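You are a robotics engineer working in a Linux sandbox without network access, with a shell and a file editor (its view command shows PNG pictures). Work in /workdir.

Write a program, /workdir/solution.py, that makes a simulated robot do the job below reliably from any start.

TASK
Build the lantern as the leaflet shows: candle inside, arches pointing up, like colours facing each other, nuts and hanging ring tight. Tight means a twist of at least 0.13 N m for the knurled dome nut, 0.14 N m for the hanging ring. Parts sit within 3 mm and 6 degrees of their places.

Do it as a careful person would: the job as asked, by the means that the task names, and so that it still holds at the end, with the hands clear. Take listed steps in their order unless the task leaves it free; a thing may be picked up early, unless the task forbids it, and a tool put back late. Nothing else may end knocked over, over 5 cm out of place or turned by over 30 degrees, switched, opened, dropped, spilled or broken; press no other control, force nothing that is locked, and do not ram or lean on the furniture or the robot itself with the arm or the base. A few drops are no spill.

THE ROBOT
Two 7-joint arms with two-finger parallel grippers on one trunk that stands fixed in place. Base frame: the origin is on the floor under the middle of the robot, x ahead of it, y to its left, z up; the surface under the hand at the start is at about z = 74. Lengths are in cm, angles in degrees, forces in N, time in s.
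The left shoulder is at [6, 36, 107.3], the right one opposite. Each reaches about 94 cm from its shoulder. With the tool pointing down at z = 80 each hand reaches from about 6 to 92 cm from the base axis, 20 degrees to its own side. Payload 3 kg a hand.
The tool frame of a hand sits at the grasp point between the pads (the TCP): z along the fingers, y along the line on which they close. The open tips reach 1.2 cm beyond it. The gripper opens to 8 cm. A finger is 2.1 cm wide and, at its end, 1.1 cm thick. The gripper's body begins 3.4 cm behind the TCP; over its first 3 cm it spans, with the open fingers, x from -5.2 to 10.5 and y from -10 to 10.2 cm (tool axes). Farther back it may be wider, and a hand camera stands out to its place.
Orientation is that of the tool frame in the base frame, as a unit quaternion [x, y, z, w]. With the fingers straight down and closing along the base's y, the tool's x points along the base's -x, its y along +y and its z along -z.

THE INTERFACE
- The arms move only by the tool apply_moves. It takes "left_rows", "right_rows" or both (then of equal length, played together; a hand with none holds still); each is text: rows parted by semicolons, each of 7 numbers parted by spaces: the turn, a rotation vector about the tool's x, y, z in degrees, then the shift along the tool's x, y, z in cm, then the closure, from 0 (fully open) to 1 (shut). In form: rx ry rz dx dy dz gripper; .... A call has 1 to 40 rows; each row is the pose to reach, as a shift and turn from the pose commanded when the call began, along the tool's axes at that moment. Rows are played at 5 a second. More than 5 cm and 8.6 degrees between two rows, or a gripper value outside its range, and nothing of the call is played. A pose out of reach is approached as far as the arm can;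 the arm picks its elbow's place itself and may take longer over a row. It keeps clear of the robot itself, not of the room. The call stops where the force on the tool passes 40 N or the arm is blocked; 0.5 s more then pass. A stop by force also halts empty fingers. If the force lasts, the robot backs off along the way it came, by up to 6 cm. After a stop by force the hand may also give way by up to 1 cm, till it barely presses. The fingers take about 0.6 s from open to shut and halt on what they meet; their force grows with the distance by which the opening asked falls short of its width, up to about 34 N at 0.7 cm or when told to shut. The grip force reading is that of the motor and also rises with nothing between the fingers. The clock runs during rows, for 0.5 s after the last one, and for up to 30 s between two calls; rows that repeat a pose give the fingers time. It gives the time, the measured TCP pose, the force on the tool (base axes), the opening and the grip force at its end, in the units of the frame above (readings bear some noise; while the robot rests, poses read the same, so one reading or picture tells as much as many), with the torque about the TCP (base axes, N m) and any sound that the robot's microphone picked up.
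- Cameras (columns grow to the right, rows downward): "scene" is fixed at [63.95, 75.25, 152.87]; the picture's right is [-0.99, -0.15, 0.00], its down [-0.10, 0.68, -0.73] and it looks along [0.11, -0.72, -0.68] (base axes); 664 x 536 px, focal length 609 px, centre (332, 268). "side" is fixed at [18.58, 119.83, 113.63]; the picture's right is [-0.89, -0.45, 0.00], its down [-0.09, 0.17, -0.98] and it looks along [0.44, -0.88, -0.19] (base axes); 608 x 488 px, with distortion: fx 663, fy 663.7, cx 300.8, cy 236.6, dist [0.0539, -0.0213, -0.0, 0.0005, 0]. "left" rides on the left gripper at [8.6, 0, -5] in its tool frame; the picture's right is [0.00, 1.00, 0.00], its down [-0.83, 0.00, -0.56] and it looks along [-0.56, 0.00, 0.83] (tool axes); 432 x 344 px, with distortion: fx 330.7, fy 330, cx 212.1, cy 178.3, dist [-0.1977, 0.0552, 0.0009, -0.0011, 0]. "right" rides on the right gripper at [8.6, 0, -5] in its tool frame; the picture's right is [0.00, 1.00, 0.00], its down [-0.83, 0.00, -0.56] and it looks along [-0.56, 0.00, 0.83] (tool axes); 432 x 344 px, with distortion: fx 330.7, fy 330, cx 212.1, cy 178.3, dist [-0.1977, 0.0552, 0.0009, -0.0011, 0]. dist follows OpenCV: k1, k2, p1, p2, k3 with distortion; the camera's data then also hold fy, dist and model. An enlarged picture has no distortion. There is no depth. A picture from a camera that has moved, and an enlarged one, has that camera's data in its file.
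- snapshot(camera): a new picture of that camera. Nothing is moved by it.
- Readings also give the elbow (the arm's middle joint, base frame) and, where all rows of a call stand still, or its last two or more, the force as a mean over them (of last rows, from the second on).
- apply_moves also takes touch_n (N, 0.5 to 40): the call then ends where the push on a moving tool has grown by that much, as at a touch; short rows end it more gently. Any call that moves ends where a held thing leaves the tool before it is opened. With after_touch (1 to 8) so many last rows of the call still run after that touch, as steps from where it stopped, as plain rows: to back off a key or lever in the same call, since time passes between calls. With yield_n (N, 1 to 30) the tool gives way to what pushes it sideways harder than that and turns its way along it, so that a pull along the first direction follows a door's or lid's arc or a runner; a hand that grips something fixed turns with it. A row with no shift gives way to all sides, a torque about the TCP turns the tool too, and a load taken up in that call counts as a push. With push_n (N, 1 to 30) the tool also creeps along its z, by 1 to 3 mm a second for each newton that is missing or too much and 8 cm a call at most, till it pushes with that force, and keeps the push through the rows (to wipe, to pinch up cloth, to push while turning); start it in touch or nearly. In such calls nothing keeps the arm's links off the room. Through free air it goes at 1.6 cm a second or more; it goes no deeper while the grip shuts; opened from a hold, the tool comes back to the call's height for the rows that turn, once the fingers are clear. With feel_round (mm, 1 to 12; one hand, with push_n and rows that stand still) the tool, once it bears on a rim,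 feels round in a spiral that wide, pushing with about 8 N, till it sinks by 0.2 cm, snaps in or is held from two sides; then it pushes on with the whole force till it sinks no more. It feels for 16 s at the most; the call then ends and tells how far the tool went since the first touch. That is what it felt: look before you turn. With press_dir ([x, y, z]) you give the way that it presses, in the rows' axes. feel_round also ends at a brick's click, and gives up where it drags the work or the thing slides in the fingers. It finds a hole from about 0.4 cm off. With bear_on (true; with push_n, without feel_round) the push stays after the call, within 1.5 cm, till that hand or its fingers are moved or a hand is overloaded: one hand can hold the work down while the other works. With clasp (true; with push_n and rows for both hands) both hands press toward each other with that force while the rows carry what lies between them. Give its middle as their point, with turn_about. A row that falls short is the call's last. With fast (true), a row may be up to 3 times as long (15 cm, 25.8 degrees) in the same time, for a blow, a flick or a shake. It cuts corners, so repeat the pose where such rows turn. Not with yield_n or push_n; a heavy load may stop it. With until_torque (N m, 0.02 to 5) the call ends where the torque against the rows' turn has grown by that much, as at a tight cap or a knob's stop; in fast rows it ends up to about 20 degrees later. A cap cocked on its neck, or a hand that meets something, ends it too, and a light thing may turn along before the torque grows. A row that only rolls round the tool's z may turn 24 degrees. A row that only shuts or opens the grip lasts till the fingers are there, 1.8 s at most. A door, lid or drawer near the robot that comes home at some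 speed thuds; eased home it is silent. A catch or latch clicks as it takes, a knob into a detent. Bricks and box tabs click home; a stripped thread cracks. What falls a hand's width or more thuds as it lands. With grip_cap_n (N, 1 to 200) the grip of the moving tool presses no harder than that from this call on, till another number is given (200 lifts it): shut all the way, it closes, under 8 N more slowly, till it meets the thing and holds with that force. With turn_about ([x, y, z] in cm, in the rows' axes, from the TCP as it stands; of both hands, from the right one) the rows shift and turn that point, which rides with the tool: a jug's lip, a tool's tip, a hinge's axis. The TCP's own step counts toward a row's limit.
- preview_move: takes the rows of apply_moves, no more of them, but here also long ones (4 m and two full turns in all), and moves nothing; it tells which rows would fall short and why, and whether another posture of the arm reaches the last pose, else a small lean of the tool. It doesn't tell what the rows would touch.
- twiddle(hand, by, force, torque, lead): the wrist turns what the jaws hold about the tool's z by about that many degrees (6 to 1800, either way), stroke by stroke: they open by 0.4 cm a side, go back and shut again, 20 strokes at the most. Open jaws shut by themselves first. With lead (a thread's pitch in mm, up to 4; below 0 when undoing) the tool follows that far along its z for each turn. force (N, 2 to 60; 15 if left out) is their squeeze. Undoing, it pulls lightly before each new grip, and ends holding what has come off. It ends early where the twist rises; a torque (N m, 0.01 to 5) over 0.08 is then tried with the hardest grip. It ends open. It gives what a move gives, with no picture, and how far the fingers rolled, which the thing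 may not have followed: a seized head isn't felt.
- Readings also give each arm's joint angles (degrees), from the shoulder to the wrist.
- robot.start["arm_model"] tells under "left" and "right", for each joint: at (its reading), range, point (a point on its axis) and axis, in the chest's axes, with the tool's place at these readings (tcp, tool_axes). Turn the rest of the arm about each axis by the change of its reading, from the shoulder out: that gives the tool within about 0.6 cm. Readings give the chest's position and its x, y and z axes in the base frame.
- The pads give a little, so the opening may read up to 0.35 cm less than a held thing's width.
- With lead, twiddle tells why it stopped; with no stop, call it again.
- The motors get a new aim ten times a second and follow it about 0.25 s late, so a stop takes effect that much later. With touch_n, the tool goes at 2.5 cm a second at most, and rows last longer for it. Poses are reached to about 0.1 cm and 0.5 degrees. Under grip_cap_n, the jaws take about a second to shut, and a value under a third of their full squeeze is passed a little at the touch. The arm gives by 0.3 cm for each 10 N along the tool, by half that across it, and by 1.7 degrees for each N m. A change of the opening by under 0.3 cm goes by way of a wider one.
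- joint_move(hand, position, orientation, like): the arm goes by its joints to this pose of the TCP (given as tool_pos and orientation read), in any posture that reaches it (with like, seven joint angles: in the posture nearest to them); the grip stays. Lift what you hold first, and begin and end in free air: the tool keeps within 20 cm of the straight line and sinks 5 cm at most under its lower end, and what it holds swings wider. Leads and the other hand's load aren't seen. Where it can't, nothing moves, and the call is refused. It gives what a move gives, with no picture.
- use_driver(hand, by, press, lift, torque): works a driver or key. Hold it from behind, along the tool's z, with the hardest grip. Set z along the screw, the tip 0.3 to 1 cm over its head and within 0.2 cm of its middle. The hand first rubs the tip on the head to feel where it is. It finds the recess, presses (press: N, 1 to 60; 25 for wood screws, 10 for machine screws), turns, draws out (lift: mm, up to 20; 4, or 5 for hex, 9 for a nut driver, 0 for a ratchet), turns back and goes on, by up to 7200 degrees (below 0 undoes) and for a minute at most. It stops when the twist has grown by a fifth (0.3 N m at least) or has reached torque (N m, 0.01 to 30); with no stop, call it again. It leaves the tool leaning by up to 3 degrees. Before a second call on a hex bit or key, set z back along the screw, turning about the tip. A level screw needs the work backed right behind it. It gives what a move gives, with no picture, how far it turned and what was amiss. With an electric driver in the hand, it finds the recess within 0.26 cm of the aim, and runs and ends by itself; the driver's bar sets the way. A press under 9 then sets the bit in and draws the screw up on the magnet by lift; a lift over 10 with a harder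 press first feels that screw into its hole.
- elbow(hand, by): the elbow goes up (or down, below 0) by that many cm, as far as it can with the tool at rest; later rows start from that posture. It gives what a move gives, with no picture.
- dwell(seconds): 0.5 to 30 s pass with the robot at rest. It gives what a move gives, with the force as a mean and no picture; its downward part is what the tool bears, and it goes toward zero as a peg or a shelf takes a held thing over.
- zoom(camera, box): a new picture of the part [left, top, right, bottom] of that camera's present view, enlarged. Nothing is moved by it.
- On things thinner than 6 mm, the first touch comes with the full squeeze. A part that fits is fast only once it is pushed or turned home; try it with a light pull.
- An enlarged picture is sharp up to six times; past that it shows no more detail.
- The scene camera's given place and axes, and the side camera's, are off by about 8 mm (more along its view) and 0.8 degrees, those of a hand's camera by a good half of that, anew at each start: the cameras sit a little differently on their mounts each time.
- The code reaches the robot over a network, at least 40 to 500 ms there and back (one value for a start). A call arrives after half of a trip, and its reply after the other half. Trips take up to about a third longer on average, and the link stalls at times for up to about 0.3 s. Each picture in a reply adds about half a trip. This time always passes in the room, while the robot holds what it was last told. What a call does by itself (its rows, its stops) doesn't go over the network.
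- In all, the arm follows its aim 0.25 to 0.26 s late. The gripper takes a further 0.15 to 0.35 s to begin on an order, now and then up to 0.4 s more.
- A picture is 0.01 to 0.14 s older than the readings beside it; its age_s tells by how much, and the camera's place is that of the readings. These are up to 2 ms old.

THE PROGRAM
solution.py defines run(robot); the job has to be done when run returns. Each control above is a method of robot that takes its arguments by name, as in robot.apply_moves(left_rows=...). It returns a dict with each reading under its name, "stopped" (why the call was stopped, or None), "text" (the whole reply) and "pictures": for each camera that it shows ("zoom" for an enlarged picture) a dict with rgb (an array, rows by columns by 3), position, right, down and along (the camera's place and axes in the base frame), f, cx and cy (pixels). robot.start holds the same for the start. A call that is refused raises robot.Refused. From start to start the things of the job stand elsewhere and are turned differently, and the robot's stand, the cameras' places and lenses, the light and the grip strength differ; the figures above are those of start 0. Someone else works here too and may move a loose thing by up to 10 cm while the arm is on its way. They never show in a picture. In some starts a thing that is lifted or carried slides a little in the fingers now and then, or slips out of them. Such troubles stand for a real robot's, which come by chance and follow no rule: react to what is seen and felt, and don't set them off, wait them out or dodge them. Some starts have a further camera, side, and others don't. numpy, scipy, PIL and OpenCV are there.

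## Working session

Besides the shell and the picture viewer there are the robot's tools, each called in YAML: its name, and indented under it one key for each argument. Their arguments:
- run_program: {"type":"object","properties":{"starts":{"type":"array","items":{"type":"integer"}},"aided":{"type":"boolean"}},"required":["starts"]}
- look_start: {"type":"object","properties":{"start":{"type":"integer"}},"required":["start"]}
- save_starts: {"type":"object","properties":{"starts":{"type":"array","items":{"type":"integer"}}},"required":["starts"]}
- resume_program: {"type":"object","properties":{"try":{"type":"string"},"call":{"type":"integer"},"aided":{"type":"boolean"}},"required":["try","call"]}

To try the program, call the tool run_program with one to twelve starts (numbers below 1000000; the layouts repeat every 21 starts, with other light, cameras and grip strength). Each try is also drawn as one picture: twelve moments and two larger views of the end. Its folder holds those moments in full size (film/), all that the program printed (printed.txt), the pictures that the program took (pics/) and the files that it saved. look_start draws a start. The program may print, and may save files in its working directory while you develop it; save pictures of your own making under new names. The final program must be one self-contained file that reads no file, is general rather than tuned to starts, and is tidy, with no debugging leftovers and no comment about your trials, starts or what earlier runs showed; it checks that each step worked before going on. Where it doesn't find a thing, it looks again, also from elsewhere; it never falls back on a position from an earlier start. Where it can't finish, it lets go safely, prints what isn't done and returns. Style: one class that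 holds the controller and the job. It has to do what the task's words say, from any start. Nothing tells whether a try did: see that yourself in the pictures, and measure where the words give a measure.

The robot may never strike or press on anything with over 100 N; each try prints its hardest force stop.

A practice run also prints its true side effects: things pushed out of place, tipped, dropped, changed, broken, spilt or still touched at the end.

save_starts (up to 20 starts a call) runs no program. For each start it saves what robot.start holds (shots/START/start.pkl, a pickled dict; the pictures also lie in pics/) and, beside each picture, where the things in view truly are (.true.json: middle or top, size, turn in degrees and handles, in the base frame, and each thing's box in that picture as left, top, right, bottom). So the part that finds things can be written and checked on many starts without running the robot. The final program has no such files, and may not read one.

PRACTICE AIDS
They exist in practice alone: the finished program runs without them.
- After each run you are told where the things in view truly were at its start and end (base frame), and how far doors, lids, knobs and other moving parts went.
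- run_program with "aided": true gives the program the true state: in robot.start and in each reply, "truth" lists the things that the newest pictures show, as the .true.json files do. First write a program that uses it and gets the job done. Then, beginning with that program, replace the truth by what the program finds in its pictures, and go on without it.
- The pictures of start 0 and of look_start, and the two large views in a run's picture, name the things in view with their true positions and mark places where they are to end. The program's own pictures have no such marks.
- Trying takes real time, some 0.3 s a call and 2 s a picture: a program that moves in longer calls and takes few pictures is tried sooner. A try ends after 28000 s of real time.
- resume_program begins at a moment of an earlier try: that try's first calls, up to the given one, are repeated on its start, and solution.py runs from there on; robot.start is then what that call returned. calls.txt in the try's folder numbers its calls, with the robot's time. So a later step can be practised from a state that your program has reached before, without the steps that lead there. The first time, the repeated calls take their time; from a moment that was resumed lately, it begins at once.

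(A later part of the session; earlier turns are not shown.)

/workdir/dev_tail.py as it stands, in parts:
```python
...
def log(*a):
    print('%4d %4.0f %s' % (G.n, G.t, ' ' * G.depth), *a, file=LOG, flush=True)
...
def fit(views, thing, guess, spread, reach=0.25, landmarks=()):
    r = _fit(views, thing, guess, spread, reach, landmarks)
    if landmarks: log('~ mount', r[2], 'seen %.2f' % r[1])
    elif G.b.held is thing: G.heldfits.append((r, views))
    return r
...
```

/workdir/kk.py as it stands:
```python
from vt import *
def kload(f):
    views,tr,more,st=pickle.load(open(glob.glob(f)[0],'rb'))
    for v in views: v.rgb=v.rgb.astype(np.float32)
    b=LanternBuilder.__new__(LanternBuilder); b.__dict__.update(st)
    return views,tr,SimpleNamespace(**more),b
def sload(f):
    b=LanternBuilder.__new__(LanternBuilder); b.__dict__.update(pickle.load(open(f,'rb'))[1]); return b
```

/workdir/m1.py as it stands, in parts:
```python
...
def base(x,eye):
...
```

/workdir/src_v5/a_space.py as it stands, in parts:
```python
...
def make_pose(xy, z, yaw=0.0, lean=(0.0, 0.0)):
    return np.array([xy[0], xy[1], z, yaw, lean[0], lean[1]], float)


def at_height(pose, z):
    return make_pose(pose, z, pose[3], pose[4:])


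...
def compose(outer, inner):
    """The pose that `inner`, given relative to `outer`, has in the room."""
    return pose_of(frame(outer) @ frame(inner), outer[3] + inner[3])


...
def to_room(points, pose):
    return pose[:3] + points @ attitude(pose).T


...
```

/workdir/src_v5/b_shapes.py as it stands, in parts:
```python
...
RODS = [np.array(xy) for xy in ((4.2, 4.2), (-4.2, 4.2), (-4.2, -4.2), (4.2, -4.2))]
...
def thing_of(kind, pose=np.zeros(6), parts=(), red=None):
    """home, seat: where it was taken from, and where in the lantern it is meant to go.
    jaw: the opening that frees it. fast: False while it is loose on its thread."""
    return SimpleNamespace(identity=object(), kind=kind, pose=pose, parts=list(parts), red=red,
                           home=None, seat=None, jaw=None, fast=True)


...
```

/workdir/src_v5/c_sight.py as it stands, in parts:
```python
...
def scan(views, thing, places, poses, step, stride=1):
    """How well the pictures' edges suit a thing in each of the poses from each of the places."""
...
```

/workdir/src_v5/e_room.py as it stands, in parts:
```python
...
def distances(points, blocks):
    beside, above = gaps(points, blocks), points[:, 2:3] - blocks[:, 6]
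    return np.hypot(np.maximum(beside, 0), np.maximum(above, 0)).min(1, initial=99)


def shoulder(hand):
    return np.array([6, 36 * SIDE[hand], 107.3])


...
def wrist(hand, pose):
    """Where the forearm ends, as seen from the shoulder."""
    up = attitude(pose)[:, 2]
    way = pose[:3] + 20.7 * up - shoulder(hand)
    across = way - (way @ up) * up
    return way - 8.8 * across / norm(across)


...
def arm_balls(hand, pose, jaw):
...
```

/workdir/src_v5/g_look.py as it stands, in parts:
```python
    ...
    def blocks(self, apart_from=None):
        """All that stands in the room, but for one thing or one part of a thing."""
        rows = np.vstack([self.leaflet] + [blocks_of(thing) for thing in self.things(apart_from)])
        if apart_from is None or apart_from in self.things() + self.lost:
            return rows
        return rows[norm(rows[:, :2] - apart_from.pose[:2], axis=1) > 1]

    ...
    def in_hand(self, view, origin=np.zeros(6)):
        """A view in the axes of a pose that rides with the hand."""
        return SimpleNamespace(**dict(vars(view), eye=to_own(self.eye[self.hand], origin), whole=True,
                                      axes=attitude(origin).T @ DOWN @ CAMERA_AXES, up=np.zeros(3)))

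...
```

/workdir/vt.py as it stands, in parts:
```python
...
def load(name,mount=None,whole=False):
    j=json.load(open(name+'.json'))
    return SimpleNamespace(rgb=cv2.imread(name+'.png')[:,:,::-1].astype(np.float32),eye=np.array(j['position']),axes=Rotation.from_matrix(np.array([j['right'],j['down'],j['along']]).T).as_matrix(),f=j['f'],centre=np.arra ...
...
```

resume_program:
  try: "030_start12"
  call: 223
  aided: true

```text
start 12: the program ran to its end; ended at 523 s after 22 calls; force stops 0; side effects: none; picture: runs/031_start12/film.png
truly, at the start (base frame, cm): lantern base middle [76.3, -0.4, 80.6], turned -58.0 degrees; grooved pillar middle [80.0, -16.7, 80.6], turned -70.0 degrees; grooved pillar middle [81.8, -21.6, 80.6], turned -70.0 degrees; grooved pillar middle [83.5, -26.5, 80.6], turned -70.0 degrees; grooved pillar middle [85.3, -31.4, 80.6], turned -70.0 degrees; red glazed panel middle [84.4, 34.0, 80.0], turned -35.0 degrees; green glazed panel middle [78.9, 26.2, 80.0], turned -35.0 degrees; red glazed panel middle [81.7, 30.1, 80.0], turned -35.0 degrees; green glazed panel middle [76.1, 22.3, 80.0], turned -35.0 degrees; candle cup middle [61.8, 14.6, 75.0], turned -102.0 degrees; candle middle [76.0, 14.2, 76.5], turned -96.0 degrees; lantern roof middle [63.8, -30.1, 76.5], turned -105.0 degrees; knurled dome nut middle [58.1, -2.6, 75.0], turned -79.0 degrees; knurled dome nut middle [62.1, -12.2, 75.0], turned -58.0 degrees; knurled dome nut middle [73.1, -15.0, 75.0], turned -113.0 degrees; knurled dome nut middle [58.6, -7.7, 75.0], turned -119.0 degrees
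truly, at the end (base frame, cm): lantern base middle [65.2, -6.1, 80.6], turned -50.0 degrees; grooved pillar middle [80.0, -16.7, 80.6], turned -70.0 degrees; grooved pillar middle [81.8, -21.6, 80.6], turned -70.0 degrees; grooved pillar middle [83.5, -26.5, 80.6], turned -70.0 degrees; grooved pillar middle [85.3, -31.4, 80.6], turned -70.0 degrees; red glazed panel middle [84.4, 34.0, 80.0], turned -35.0 degrees; green glazed panel middle [78.9, 26.2, 80.0], turned -35.0 degrees; red glazed panel middle [81.7, 30.1, 80.0], turned -35.0 degrees; green glazed panel middle [76.1, 22.3, 80.0], turned -35.0 degrees; candle cup middle [65.2, -6.0, 76.6], turned -152.0 degrees; candle middle [65.3, -6.0, 78.5], turned 155.0 degrees; lantern roof middle [63.8, -30.1, 76.5], turned -105.0 degrees; knurled dome nut middle [62.9, -20.0, 75.0], turned -101.0 degrees; knurled dome nut middle [61.7, -12.4, 75.0], turned -59.0 degrees; knurled dome nut middle [77.1, -37.9, 75.0], turned -99.0 degrees; knurled dome nut middle [73.2, -34.0, 75.0], turned -180.0 degrees
 -6.69] [29.0, 80.3, -21.2, 43.5, 22.6, 23.7, 4.1] [35.94, 22.94, 105.03] 0.0, 1.0]]|hardest press of base, trunk or arm so far: 45 N|stops so far: 1|stopped in row 7 (left hand): the arm was blocked (forearm on something outside); the commanded pose is now the measured one
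up again [89.92  7.58 90.82 -9.64 34.85 -6.68] [27.9, 64.5, -15.3, 55.5, 12.0, 26.3, 6.7] [35.18, 23.23, 113.68] lbow: [3.79, -37.01, 139.72]|chest position: [0.0, 0.02, 107.29]|chest axes: [[1.0, 0.0, 0.0], [0.0, 1.0, -0.0001], [0.0, 0.0001, 1.0]]|hardest press of base, trunk or arm so far: 45 N|stops so far: 1
parked [ 50.08  42.17 108.11  -0.23  -0.23   0.  ] [18.3, -19.8, -24.5, 136.3, -9.1, 62.4, -0.8] [3.54, 40.42, 139.36] ut the tool's z of: [250.0, -120.0]|chest position: [0.0, 0.01, 107.29]|chest axes: [[1.0, 0.0, 0.0], [0.0, 1.0, 0.0], [0.0, 0.0, 1.0]]|hardest press of base, trunk or arm so far: 45 N|stops so far: 1
parked up [ 50.09  42.17 108.11  -0.23  -0.23   0.  ] [18.3, -19.8, -24.5, 136.3, -9.1, 62.4, -0.8] [3.54, 40.42, 139.36] right_elbow: [3.79, -37.01, 139.72]|chest position: [0.0, 0.01, 107.29]|chest axes: [[1.0, 0.0, 0.0], [0.0, 1.0, 0.0], [0.0, 0.0, 1.0]]|hardest press of base, trunk or arm so far: 45 N|stops so far: 1
across [ 59.92 -10.44  97.89   0.    -0.23   0.11] [42.8, 34.1, -2.7, 83.2, 1.8, 63.0, 39.7] [24.49, 19.77, 128.97] out the tool's z of: [270.0, -90.0]|chest position: [0.0, 0.01, 107.29]|chest axes: [[1.0, 0.0, 0.0], [0.0, 1.0, 0.0], [0.0, 0.0, 1.0]]|hardest press of base, trunk or arm so far: 45 N|stops so far: 1
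across up [ 59.92 -10.43  97.89  -0.11  -0.23   0.11] [42.8, 34.1, -2.7, 83.2, 1.8, 63.0, 39.7] [24.08, 19.57, 128.82] right_elbow: [3.79, -37.01, 139.72]|chest position: [0.0, 0.01, 107.29]|chest axes: [[1.0, 0.0, 0.0], [0.0, 1.0, 0.0], [0.0, 0.0, 1.0]]|hardest press of base, trunk or arm so far: 45 N|stops so far: 1
over [ 89.17   7.78  89.83 -10.44  33.47  -5.75] [22.3, 62.5, -5.4, 58.2, -3.5, 26.0, 13.5] [35.97, 24.74, 114.52] ut the tool's z of: [240.0, -120.0]|chest position: [0.0, 0.01, 107.29]|chest axes: [[1.0, 0.0, 0.0], [0.0, 1.0, 0.0], [0.0, 0.0, 1.0]]|hardest press of base, trunk or arm so far: 45 N|stops so far: 1
near [ 89.15   7.75  79.86 -10.43  33.44  -5.74] [21.9, 76.0, -5.7, 48.2, -3.4, 22.6, 14.6] [36.99, 24.53, 106.8] ut the tool's z of: [240.0, -120.0]|chest position: [0.0, 0.01, 107.29]|chest axes: [[1.0, 0.0, 0.0], [0.0, 1.0, 0.0], [0.0, 0.0, 1.0]]|hardest press of base, trunk or arm so far: 45 N|stops so far: 1
```

```bash
cd /workdir && cut -c1-140 runs/031_start12/printed.txt; ls runs/031_start12/pics | grep png; cat > t35.py <<'EOF'
import cv2,glob,numpy as np
fs=sorted(glob.glob('runs/031_start12/pics/*scene.png'))
fs=[f for f in fs if not f.split('/')[-1].startswith('000')]
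cv2.imwrite('v/r.png',np.hstack([cv2.imread(fs[k])[100:480,60:620] for k in (0,2,-1)]))
EOF
python3 t35.py
```

```text
start [ 89.31   7.92  80.39 -10.2   33.69  -5.93] [36.6, 81.9, -36.8, 45.7, 45.2, 27.9, -4.8] [34.66, 20.86, 105.04] 
up [ 89.25   7.98  80.36 -10.08  33.71  -5.78] [30.1, 77.5, -21.5, 48.1, 22.8, 23.7, 2.9] [35.49, 22.46, 106.47] joint angles: [0.5, -18.6, 
down [89.91  7.71 80.17 -9.64 34.96 -6.69] [29.0, 80.3, -21.2, 43.5, 22.6, 23.7, 4.1] [35.94, 22.94, 105.03] 0.0, 1.0]]|hardest press of bas
up again [89.92  7.58 90.82 -9.64 34.85 -6.68] [27.9, 64.5, -15.3, 55.5, 12.0, 26.3, 6.7] [35.18, 23.23, 113.68] lbow: [3.79, -37.01, 139.72
parked [ 50.08  42.17 108.11  -0.23  -0.23   0.  ] [18.3, -19.8, -24.5, 136.3, -9.1, 62.4, -0.8] [3.54, 40.42, 139.36] ut the tool's z of: [
parked up [ 50.09  42.17 108.11  -0.23  -0.23   0.  ] [18.3, -19.8, -24.5, 136.3, -9.1, 62.4, -0.8] [3.54, 40.42, 139.36] right_elbow: [3.79
across [ 59.92 -10.44  97.89   0.    -0.23   0.11] [42.8, 34.1, -2.7, 83.2, 1.8, 63.0, 39.7] [24.49, 19.77, 128.97] out the tool's z of: [27
across up [ 59.92 -10.43  97.89  -0.11  -0.23   0.11] [42.8, 34.1, -2.7, 83.2, 1.8, 63.0, 39.7] [24.08, 19.57, 128.82] right_elbow: [3.79, -
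over [ 89.17   7.78  89.83 -10.44  33.47  -5.75] [22.3, 62.5, -5.4, 58.2, -3.5, 26.0, 13.5] [35.97, 24.74, 114.52] ut the tool's z of: [240.
near [ 89.15   7.75  79.86 -10.43  33.44  -5.74] [21.9, 76.0, -5.7, 48.2, -3.4, 22.6, 14.6] [36.99, 24.53, 106.8] ut the tool's z of: [240.0
261_scene.png
263_scene.png
265_scene.png
268_scene.png
270_scene.png
272_scene.png
274_scene.png
276_scene.png
278_scene.png
280_scene.png
```

View /workdir/v/r.png

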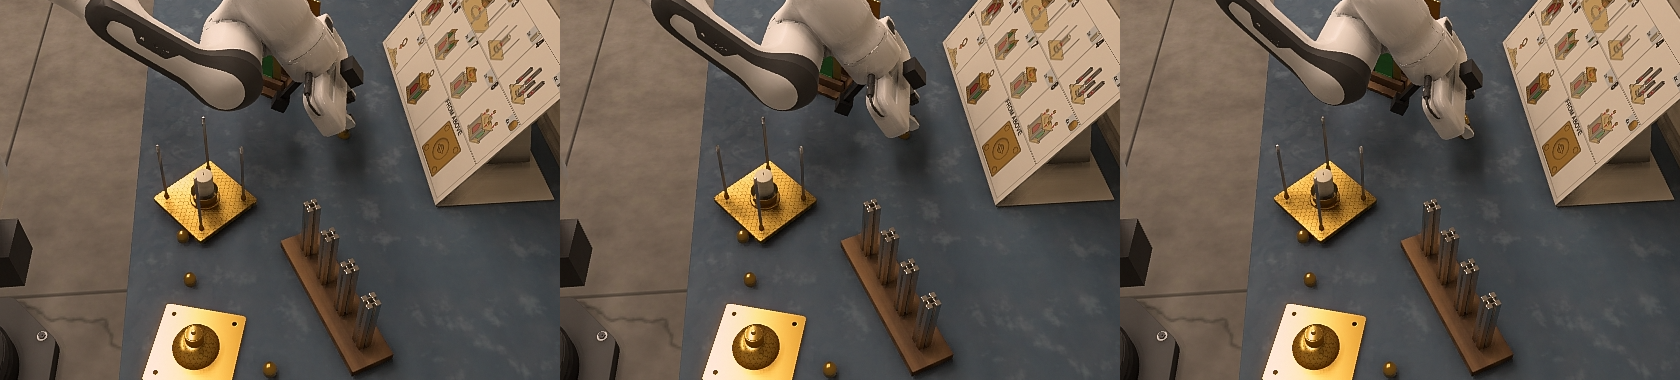

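```bash
cd /workdir && export OMP_NUM_THREADS=1 && cat > t36.py <<'EOF'
from kk import *
M=pickle.load(open('shots/12/start.pkl','rb'))['arm_model']['left']
def fk(q):
    T=np.eye(4); T[2,3]=107.3; out=[]
    for a,at,p,ax in zip(q,M['at'],M['point'],M['axis']):
        out.append((T[:3,:3]@p+T[:3,3],T[:3,:3]@ax))
        R=Rotation.from_rotvec(np.radians(a-at)*np.array(ax)/norm(ax)).as_matrix(); S=np.eye(4); S[:3,:3]=R; S[:3,3]=p-R@p; T=T@S
    return out,T[:3,:3]@M['tcp']+T[:3,3]
b=sload('runs/030_start12/state03.pkl'); bl=b.blocks()
rods=[to_room(np.r_[r,13.3],b.base.pose) for r in RODS]; print(rods)
for name,q,pose in (('start',[36.6, 81.9, -36.8, 45.7, 45.2, 27.9, -4.8],[89.31,7.92,80.39,-10.2,33.69,-5.93]),('down',[29.0, 80.3, -21.2, 43.5, 22.6, 23.7, 4.1],[89.91,7.71,80.17,-9.64,34.96,-6.69]),('near',[21.9, 76.0, -5.7, 48.2, -3.4, 22.6, 14.6],[89.15,7.75,79.86,-10.43,33.44,-5.74])):
    J,t=fk(q); pose=np.array(pose); print(name,'tcp',t,'elbow',J[3][0],'wrist',J[5][0],'axis6',J[5][1],'axis5',J[4][1],'model wrist',shoulder('left')+wrist('left',pose))
    B=arm_balls('left',pose,4.8)[-8:]; print(B[:,:3].round(1).tolist(),distances(B,bl)-5.3)
    B=arm_balls('left',at_height(pose,77.2),4.8)[-8:]; print('at grasp',distances(B,bl)-5.3)
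    w,a6,a5=J[5][0],J[5][1],J[4][1]; e=np.cross(a5,a6)
    print(' rod in forearm axes',[(np.array([a5,a6,e])@(r-w)).round(1) for r in rods[:1]])
    for p in b.holder['panel'].parts[:2]:
        c=to_room(np.array([[-3.65,0,10.4],[3.65,0,10.4]]),compose(b.holder['panel'].pose,p.pose)); print(' panel corners',c.round(1).tolist(),((c-w)@np.array([a5,a6,e]).T).round(1).tolist())
EOF
python3 t36.py; cat v/cand.log
```

```text
[array([65.81, -0.15, 87.3 ]), array([59.33, -5.5 , 87.3 ]), array([ 64.68, -11.98,  87.3 ]), array([71.16, -6.63, 87.3 ])]
start tcp [89.27  7.85 80.4 ] elbow [ 34.81  20.76 105.21] wrist [70.54 10.44 92.6 ] axis6 [ 0.11  0.99 -0.05] axis5 [-0.88  0.12  0.47] model wrist [71.21 13.13 92.69]
[[71.2, 13.1, 92.7], [69.9, 9.4, 92.7], [68.6, 5.6, 92.7], [65.0, 12.1, 94.9], [63.7, 8.4, 94.9], [59.1, 12.1, 97.2], [54.8, 16.8, 99.5], [49.4, 20.8, 102.1]] [ 7.06  6.17  2.87  9.01  6.18 11.65 18.07 23.96]
at grasp [ 5.38  5.13  1.29  7.63  4.38 10.01 16.58 22.17]
 rod in forearm axes [array([  0.4, -10.8,   6.8])]
 panel corners [[73.1, 23.9, 85.2], [79.2, 19.8, 85.2]] [[-4.2, 14.0, 5.4], [-9.9, 10.6, 2.5]]
 panel corners [[75.8, 27.9, 85.2], [81.9, 23.8, 85.2]] [[-6.1, 18.2, 4.2], [-11.8, 14.8, 1.3]]
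down tcp [89.9   7.73 80.18] elbow [ 35.83  22.88 105.04] wrist [71.12 11.77 91.89] axis6 [0.23 0.97 0.03] axis5 [-0.84  0.18  0.51] model wrist [71.56 13.12 92.  ]
[[71.6, 13.1, 92.0], [70.2, 9.3, 92.0], [68.9, 5.6, 92.0], [65.3, 12.1, 94.1], [64.0, 8.4, 94.1], [59.3, 12.1, 96.2], [55.0, 16.8, 98.4], [49.5, 20.8, 100.8]] [ 6.51  5.98  2.55  8.57  5.59 11.01 17.43 23.14]
at grasp [ 5.03  5.16  1.28  7.39  4.01  9.56 16.11 21.46]
 rod in forearm axes [array([ -0. , -12.9,   4.9])]
 panel corners [[73.1, 23.9, 85.2], [79.2, 19.8, 85.2]] [[-2.9, 12.1, 6.5], [-8.7, 9.4, 2.9]]
 panel corners [[75.8, 27.9, 85.2], [81.9, 23.8, 85.2]] [[-4.5, 16.5, 5.7], [-10.3, 13.9, 2.1]]
near tcp [89.14  7.71 79.89] elbow [ 36.6   24.58 106.98] wrist [71.19 13.15 92.32] axis6 [0.38 0.91 0.15] axis5 [-0.79  0.24  0.56] model wrist [71.12 12.95 92.26]
[[71.1, 13.0, 92.3], [69.8, 9.2, 92.3], [68.5, 5.4, 92.3], [64.9, 12.0, 94.5], [63.6, 8.2, 94.5], [59.0, 11.9, 96.8], [54.7, 16.6, 99.1], [49.3, 20.7, 101.7]] [ 6.97  5.8   2.44  8.66  5.81 11.35 17.8  23.79]
at grasp [ 5.61  4.95  1.13  7.52  4.32  9.99 16.57 22.31]
 rod in forearm axes [array([ -1.7, -14.9,   2.3])]
 panel corners [[73.1, 23.9, 85.2], [79.2, 19.8, 85.2]] [[-2.9, 9.5, 8.4], [-8.7, 8.1, 4.2]]
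 panel corners [[75.8, 27.9, 85.2], [81.9, 23.8, 85.2]] [[-4.1, 14.2, 8.4], [-9.9, 12.7, 4.2]]
```

```bash
cd /workdir && export OMP_NUM_THREADS=1 && cat > pp.py <<'EOF'
from kk import *
import re
def picmap(d):
    calls=[int(l.split()[0]) for l in open(d+'/calls.txt') if l.strip().endswith('zoom')]
    pics=sorted(glob.glob(d+'/pics/*_zoom.json'),key=lambda f:int(f.split('/')[-1].split('_')[0]))
    return dict(zip(calls,[p[:-5] for p in pics]))
def nums(s): return np.array([float(x) for x in s.split()])
EOF
cat > t37.py <<'EOF'
from pp import *
kind=sys.argv[1]
for d in sorted(glob.glob('runs/030_start1[38]')+glob.glob('runs/029_start1[56]')):
    pm=picmap(d); b=sload(d+'/state02.pkl'); b.hand='left' if kind=='panel' else 'right'
    for l in list(l for l in open(d+'/log.txt') if '~ held '+kind in l)[:5]:
        n=int(l.split()[0]); pose,mv=[nums(x) for x in re.findall(r'\[([^\]]*)\]',l)[:2]]
        if norm(pose[4:])>30 or n not in pm: continue
        prior=pose-np.r_[mv[:3],0,mv[3:]]; t=thing_of(kind,prior); origin=prior*[1,1,1,0,1,1]
        v=b.in_hand(load(pm[n],b.mount[b.hand]),origin); out=[]
        for x in (0,.4,-.4):
            r=[fit([v],t,make_pose((x,0),-s,prior[3]),[.15,.02,.5,0,.5,.12],.2) for s in (0,.4)]
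            p,s,_=max(r,key=lambda r:r[1]); sc=scan([v],t,p[None,:3],p[None]*[0,0,0,1,1,1],.02).item()
            out.append('x%5.2f z%5.2f sw%4.1f %.2f %.2f'%(p[0],p[2],p[4],s,sc))
        print(d[5:],n,' | '.join(out),re.findall(r'true d=(\[[^\]]*\])',l))
EOF
python3 t37.py panel; python3 -c "
import pickle; s=pickle.load(open('shots/12/start.pkl','rb')); print(s['arm_model']['right']); print([k for k in s if 'chest' in k])"
```

```text
029_start15 644 x 0.02 z-0.07 sw 0.1 0.91 0.58 | x 0.37 z-0.34 sw 0.0 0.79 0.49 | x-0.39 z 0.15 sw-0.1 0.92 0.54 ['[-0.03  0.02]']
029_start15 675 x 0.03 z-0.04 sw 0.1 0.99 0.57 | x 0.38 z 0.05 sw 0.0 0.84 0.48 | x-0.41 z-0.47 sw-0.0 0.83 0.47 ['[-0.05  0.05]']
029_start15 707 x 0.03 z-0.06 sw 0.1 0.88 0.66 | x 0.38 z-0.33 sw 0.0 0.82 0.60 | x-0.49 z-0.26 sw 0.0 0.83 0.57 ['[ 0.02 -0.02]']
029_start15 735 x 0.05 z-0.09 sw 0.1 0.96 0.61 | x 0.38 z-0.35 sw 0.0 0.86 0.54 | x-0.38 z-0.24 sw-0.0 0.86 0.51 ['[-0.01 -0.03]']
029_start16 440 x-0.01 z-0.09 sw 0.0 0.73 0.58 | x 0.39 z-0.41 sw 0.0 0.62 0.49 | x-0.40 z-0.26 sw-0.0 0.66 0.46 ['[-0.05  0.05]']
029_start16 475 x-0.00 z-0.55 sw-0.0 0.69 0.46 | x 0.30 z-0.72 sw 0.0 0.71 0.49 | x-0.38 z-0.15 sw-0.0 0.63 0.43 ['[0.03 0.03]']
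029_start16 560 x-0.01 z-0.50 sw 0.0 0.42 0.50 | x 0.40 z-0.41 sw 0.0 0.44 0.55 | x-0.42 z-0.18 sw 0.1 0.38 0.36 ['[-0.01 -0.06]']
029_start16 566 x 0.06 z-0.14 sw-0.0 0.58 0.39 | x 0.45 z-0.39 sw 0.0 0.77 0.52 | x-0.44 z-0.13 sw 0.0 0.46 0.30 ['[-0.05 -0.02]']
030_start13 391 x 0.07 z 0.01 sw 0.0 0.76 0.48 | x 0.31 z-0.64 sw 0.0 0.70 0.42 | x-0.40 z 0.02 sw-0.0 0.54 0.27 ['[-0.01  0.01]']
030_start13 426 x 0.09 z-0.14 sw 0.0 0.89 0.47 | x 0.46 z-0.43 sw 0.0 0.90 0.54 | x-0.39 z-0.42 sw-0.0 0.66 0.37 ['[ 0.09 -0.41]']
030_start13 443 x 0.03 z-0.04 sw-0.0 0.80 0.46 | x 0.44 z 0.05 sw-0.0 0.90 0.47 | x-0.32 z 0.02 sw-0.0 0.73 0.39 ['[ 0.02 -0.49]']
030_start13 459 x 0.07 z-0.07 sw-0.0 0.83 0.49 | x 0.46 z 0.11 sw-0.0 0.79 0.47 | x-0.32 z-0.23 sw-0.0 0.62 0.37 ['[ 0.07 -0.51]']
030_start13 468 x 0.07 z-0.04 sw 0.0 0.75 0.43 | x 0.42 z-0.01 sw 0.0 0.84 0.42 | x-0.37 z 0.10 sw-0.0 0.66 0.34 ['[ 0.04 -0.5 ]']
030_start18 410 x 0.05 z-0.07 sw 0.1 0.88 0.62 | x 0.36 z 0.04 sw 0.0 0.73 0.46 | x-0.40 z 0.17 sw-0.1 0.86 0.53 ['[-0.04 -0.06]']
030_start18 440 x 0.03 z-0.07 sw 0.0 0.89 0.67 | x 0.37 z-0.02 sw 0.0 0.81 0.57 | x-0.43 z 0.02 sw-0.0 0.74 0.49 ['[-0.04 -0.05]']
030_start18 475 x 0.01 z-0.05 sw 0.1 0.88 0.67 | x 0.38 z-0.42 sw 0.1 0.79 0.61 | x-0.43 z-0.52 sw-0.0 0.65 0.47 ['[0.01 0.02]']
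030_start18 506 x 0.03 z-0.11 sw-0.0 0.93 0.72 | x 0.34 z-0.34 sw 0.0 0.89 0.66 | x-0.40 z 0.02 sw-0.0 0.88 0.61 ['[-0.04 -0.06]']
{'at': [6.52, -16.27, 5.07, 136.67, 1.64, 59.56, 10.56], 'range': [[-164.0, 164.0], [-99.0, 99.0], [-164.0, 164.0], [6.0, 174.0], [-164.0, 164.0], [-33.0, 179.0], [-209.0, 119.0]], 'point': [[6.0, -36.0, 0.0], [6.0, -36.0, 0.0], [-2.8, -37.01, 30.33], [4.96, -35.38, 32.64], [41.57, -28.32, 20.29], [41.57, -28.32, 20.29], [50.22, -26.71, 9.59]], 'axis': [[0.0, 0.0, 1.0], [-0.1136, 0.9935, 0.0], [-0.2784, -0.0318, 0.9599], [-0.1975, 0.98, -0.0248], [0.8475, 0.158, -0.5067], [-0.1833, 0.9831, 0.0], [-0.0001, -0.0001, -1.0]], 'slides': [False, False, False, False, False, False, False], 'tcp': [50.21, -26.71, -0.41], 'tool_axes': [[-1.0, -0.0001, 0.0001], [-0.0001, 1.0, -0.0001], [-0.0001, -0.0001, -1.0]]}
['chest position', 'chest axes']
```

```bash
cd /workdir; ls; wc -l src/*.py; ls -la v/cand.pkl; ps aux | grep python | head
```

```text
c1.py
c2.py
c3.py
core.py
d.py
d2.py
d3.py
d4.py
dev1.py
dev_tail.py
dev_tail_v1.py
dims.py
e1.py
e30.py
e31.py
e32.py
e33.py
e34.py
e35.py
ed.py
fing.py
found.pkl
geo.py
kk.py
lib0.py
lib1.py
log.txt
m1.py
m2.py
m3.py
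m4.py
m_a.txt
m_b.txt
mk.py
mock.py
mont.py
mounts.pkl
p1.py
p2.py
p3.py
pics
pp.py
rec.pkl
rect.py
runs
shots
solution.py
src
src_v1
src_v2
src_v3
src_v4
src_v5
src_v5pre
start0
t1.py
t2.py
t3.py
t30.py
t31.py
t32.py
t33.py
t34.py
t35.py
t36.py
t37.py
t4.py
t5.py
t6.py
t7.py
t8.py
t9.py
t_cal.py
t_cand.py
t_gym.py
t_reach.py
t_rec.py
t_rec2.py
t_rec3.py
t_rec4.py
t_ring.py
t_tight.py
top.py
v
vt.py
x0.pkl
x_elbow.py
    98 src/a_space.py
   227 src/b_shapes.py
   186 src/c_sight.py
    91 src/d_find.py
   263 src/e_room.py
   165 src/f_motion.py
   272 src/g_look.py
   421 src/h_handle.py
   335 src/i_job.py
  2058 total
-rw-r--r-- 1 agent agent 139495 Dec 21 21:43 v/cand.pkl
agent     5296  0.0  0.0   4320  2668 ?        S    21:45   0:00 grep python
```

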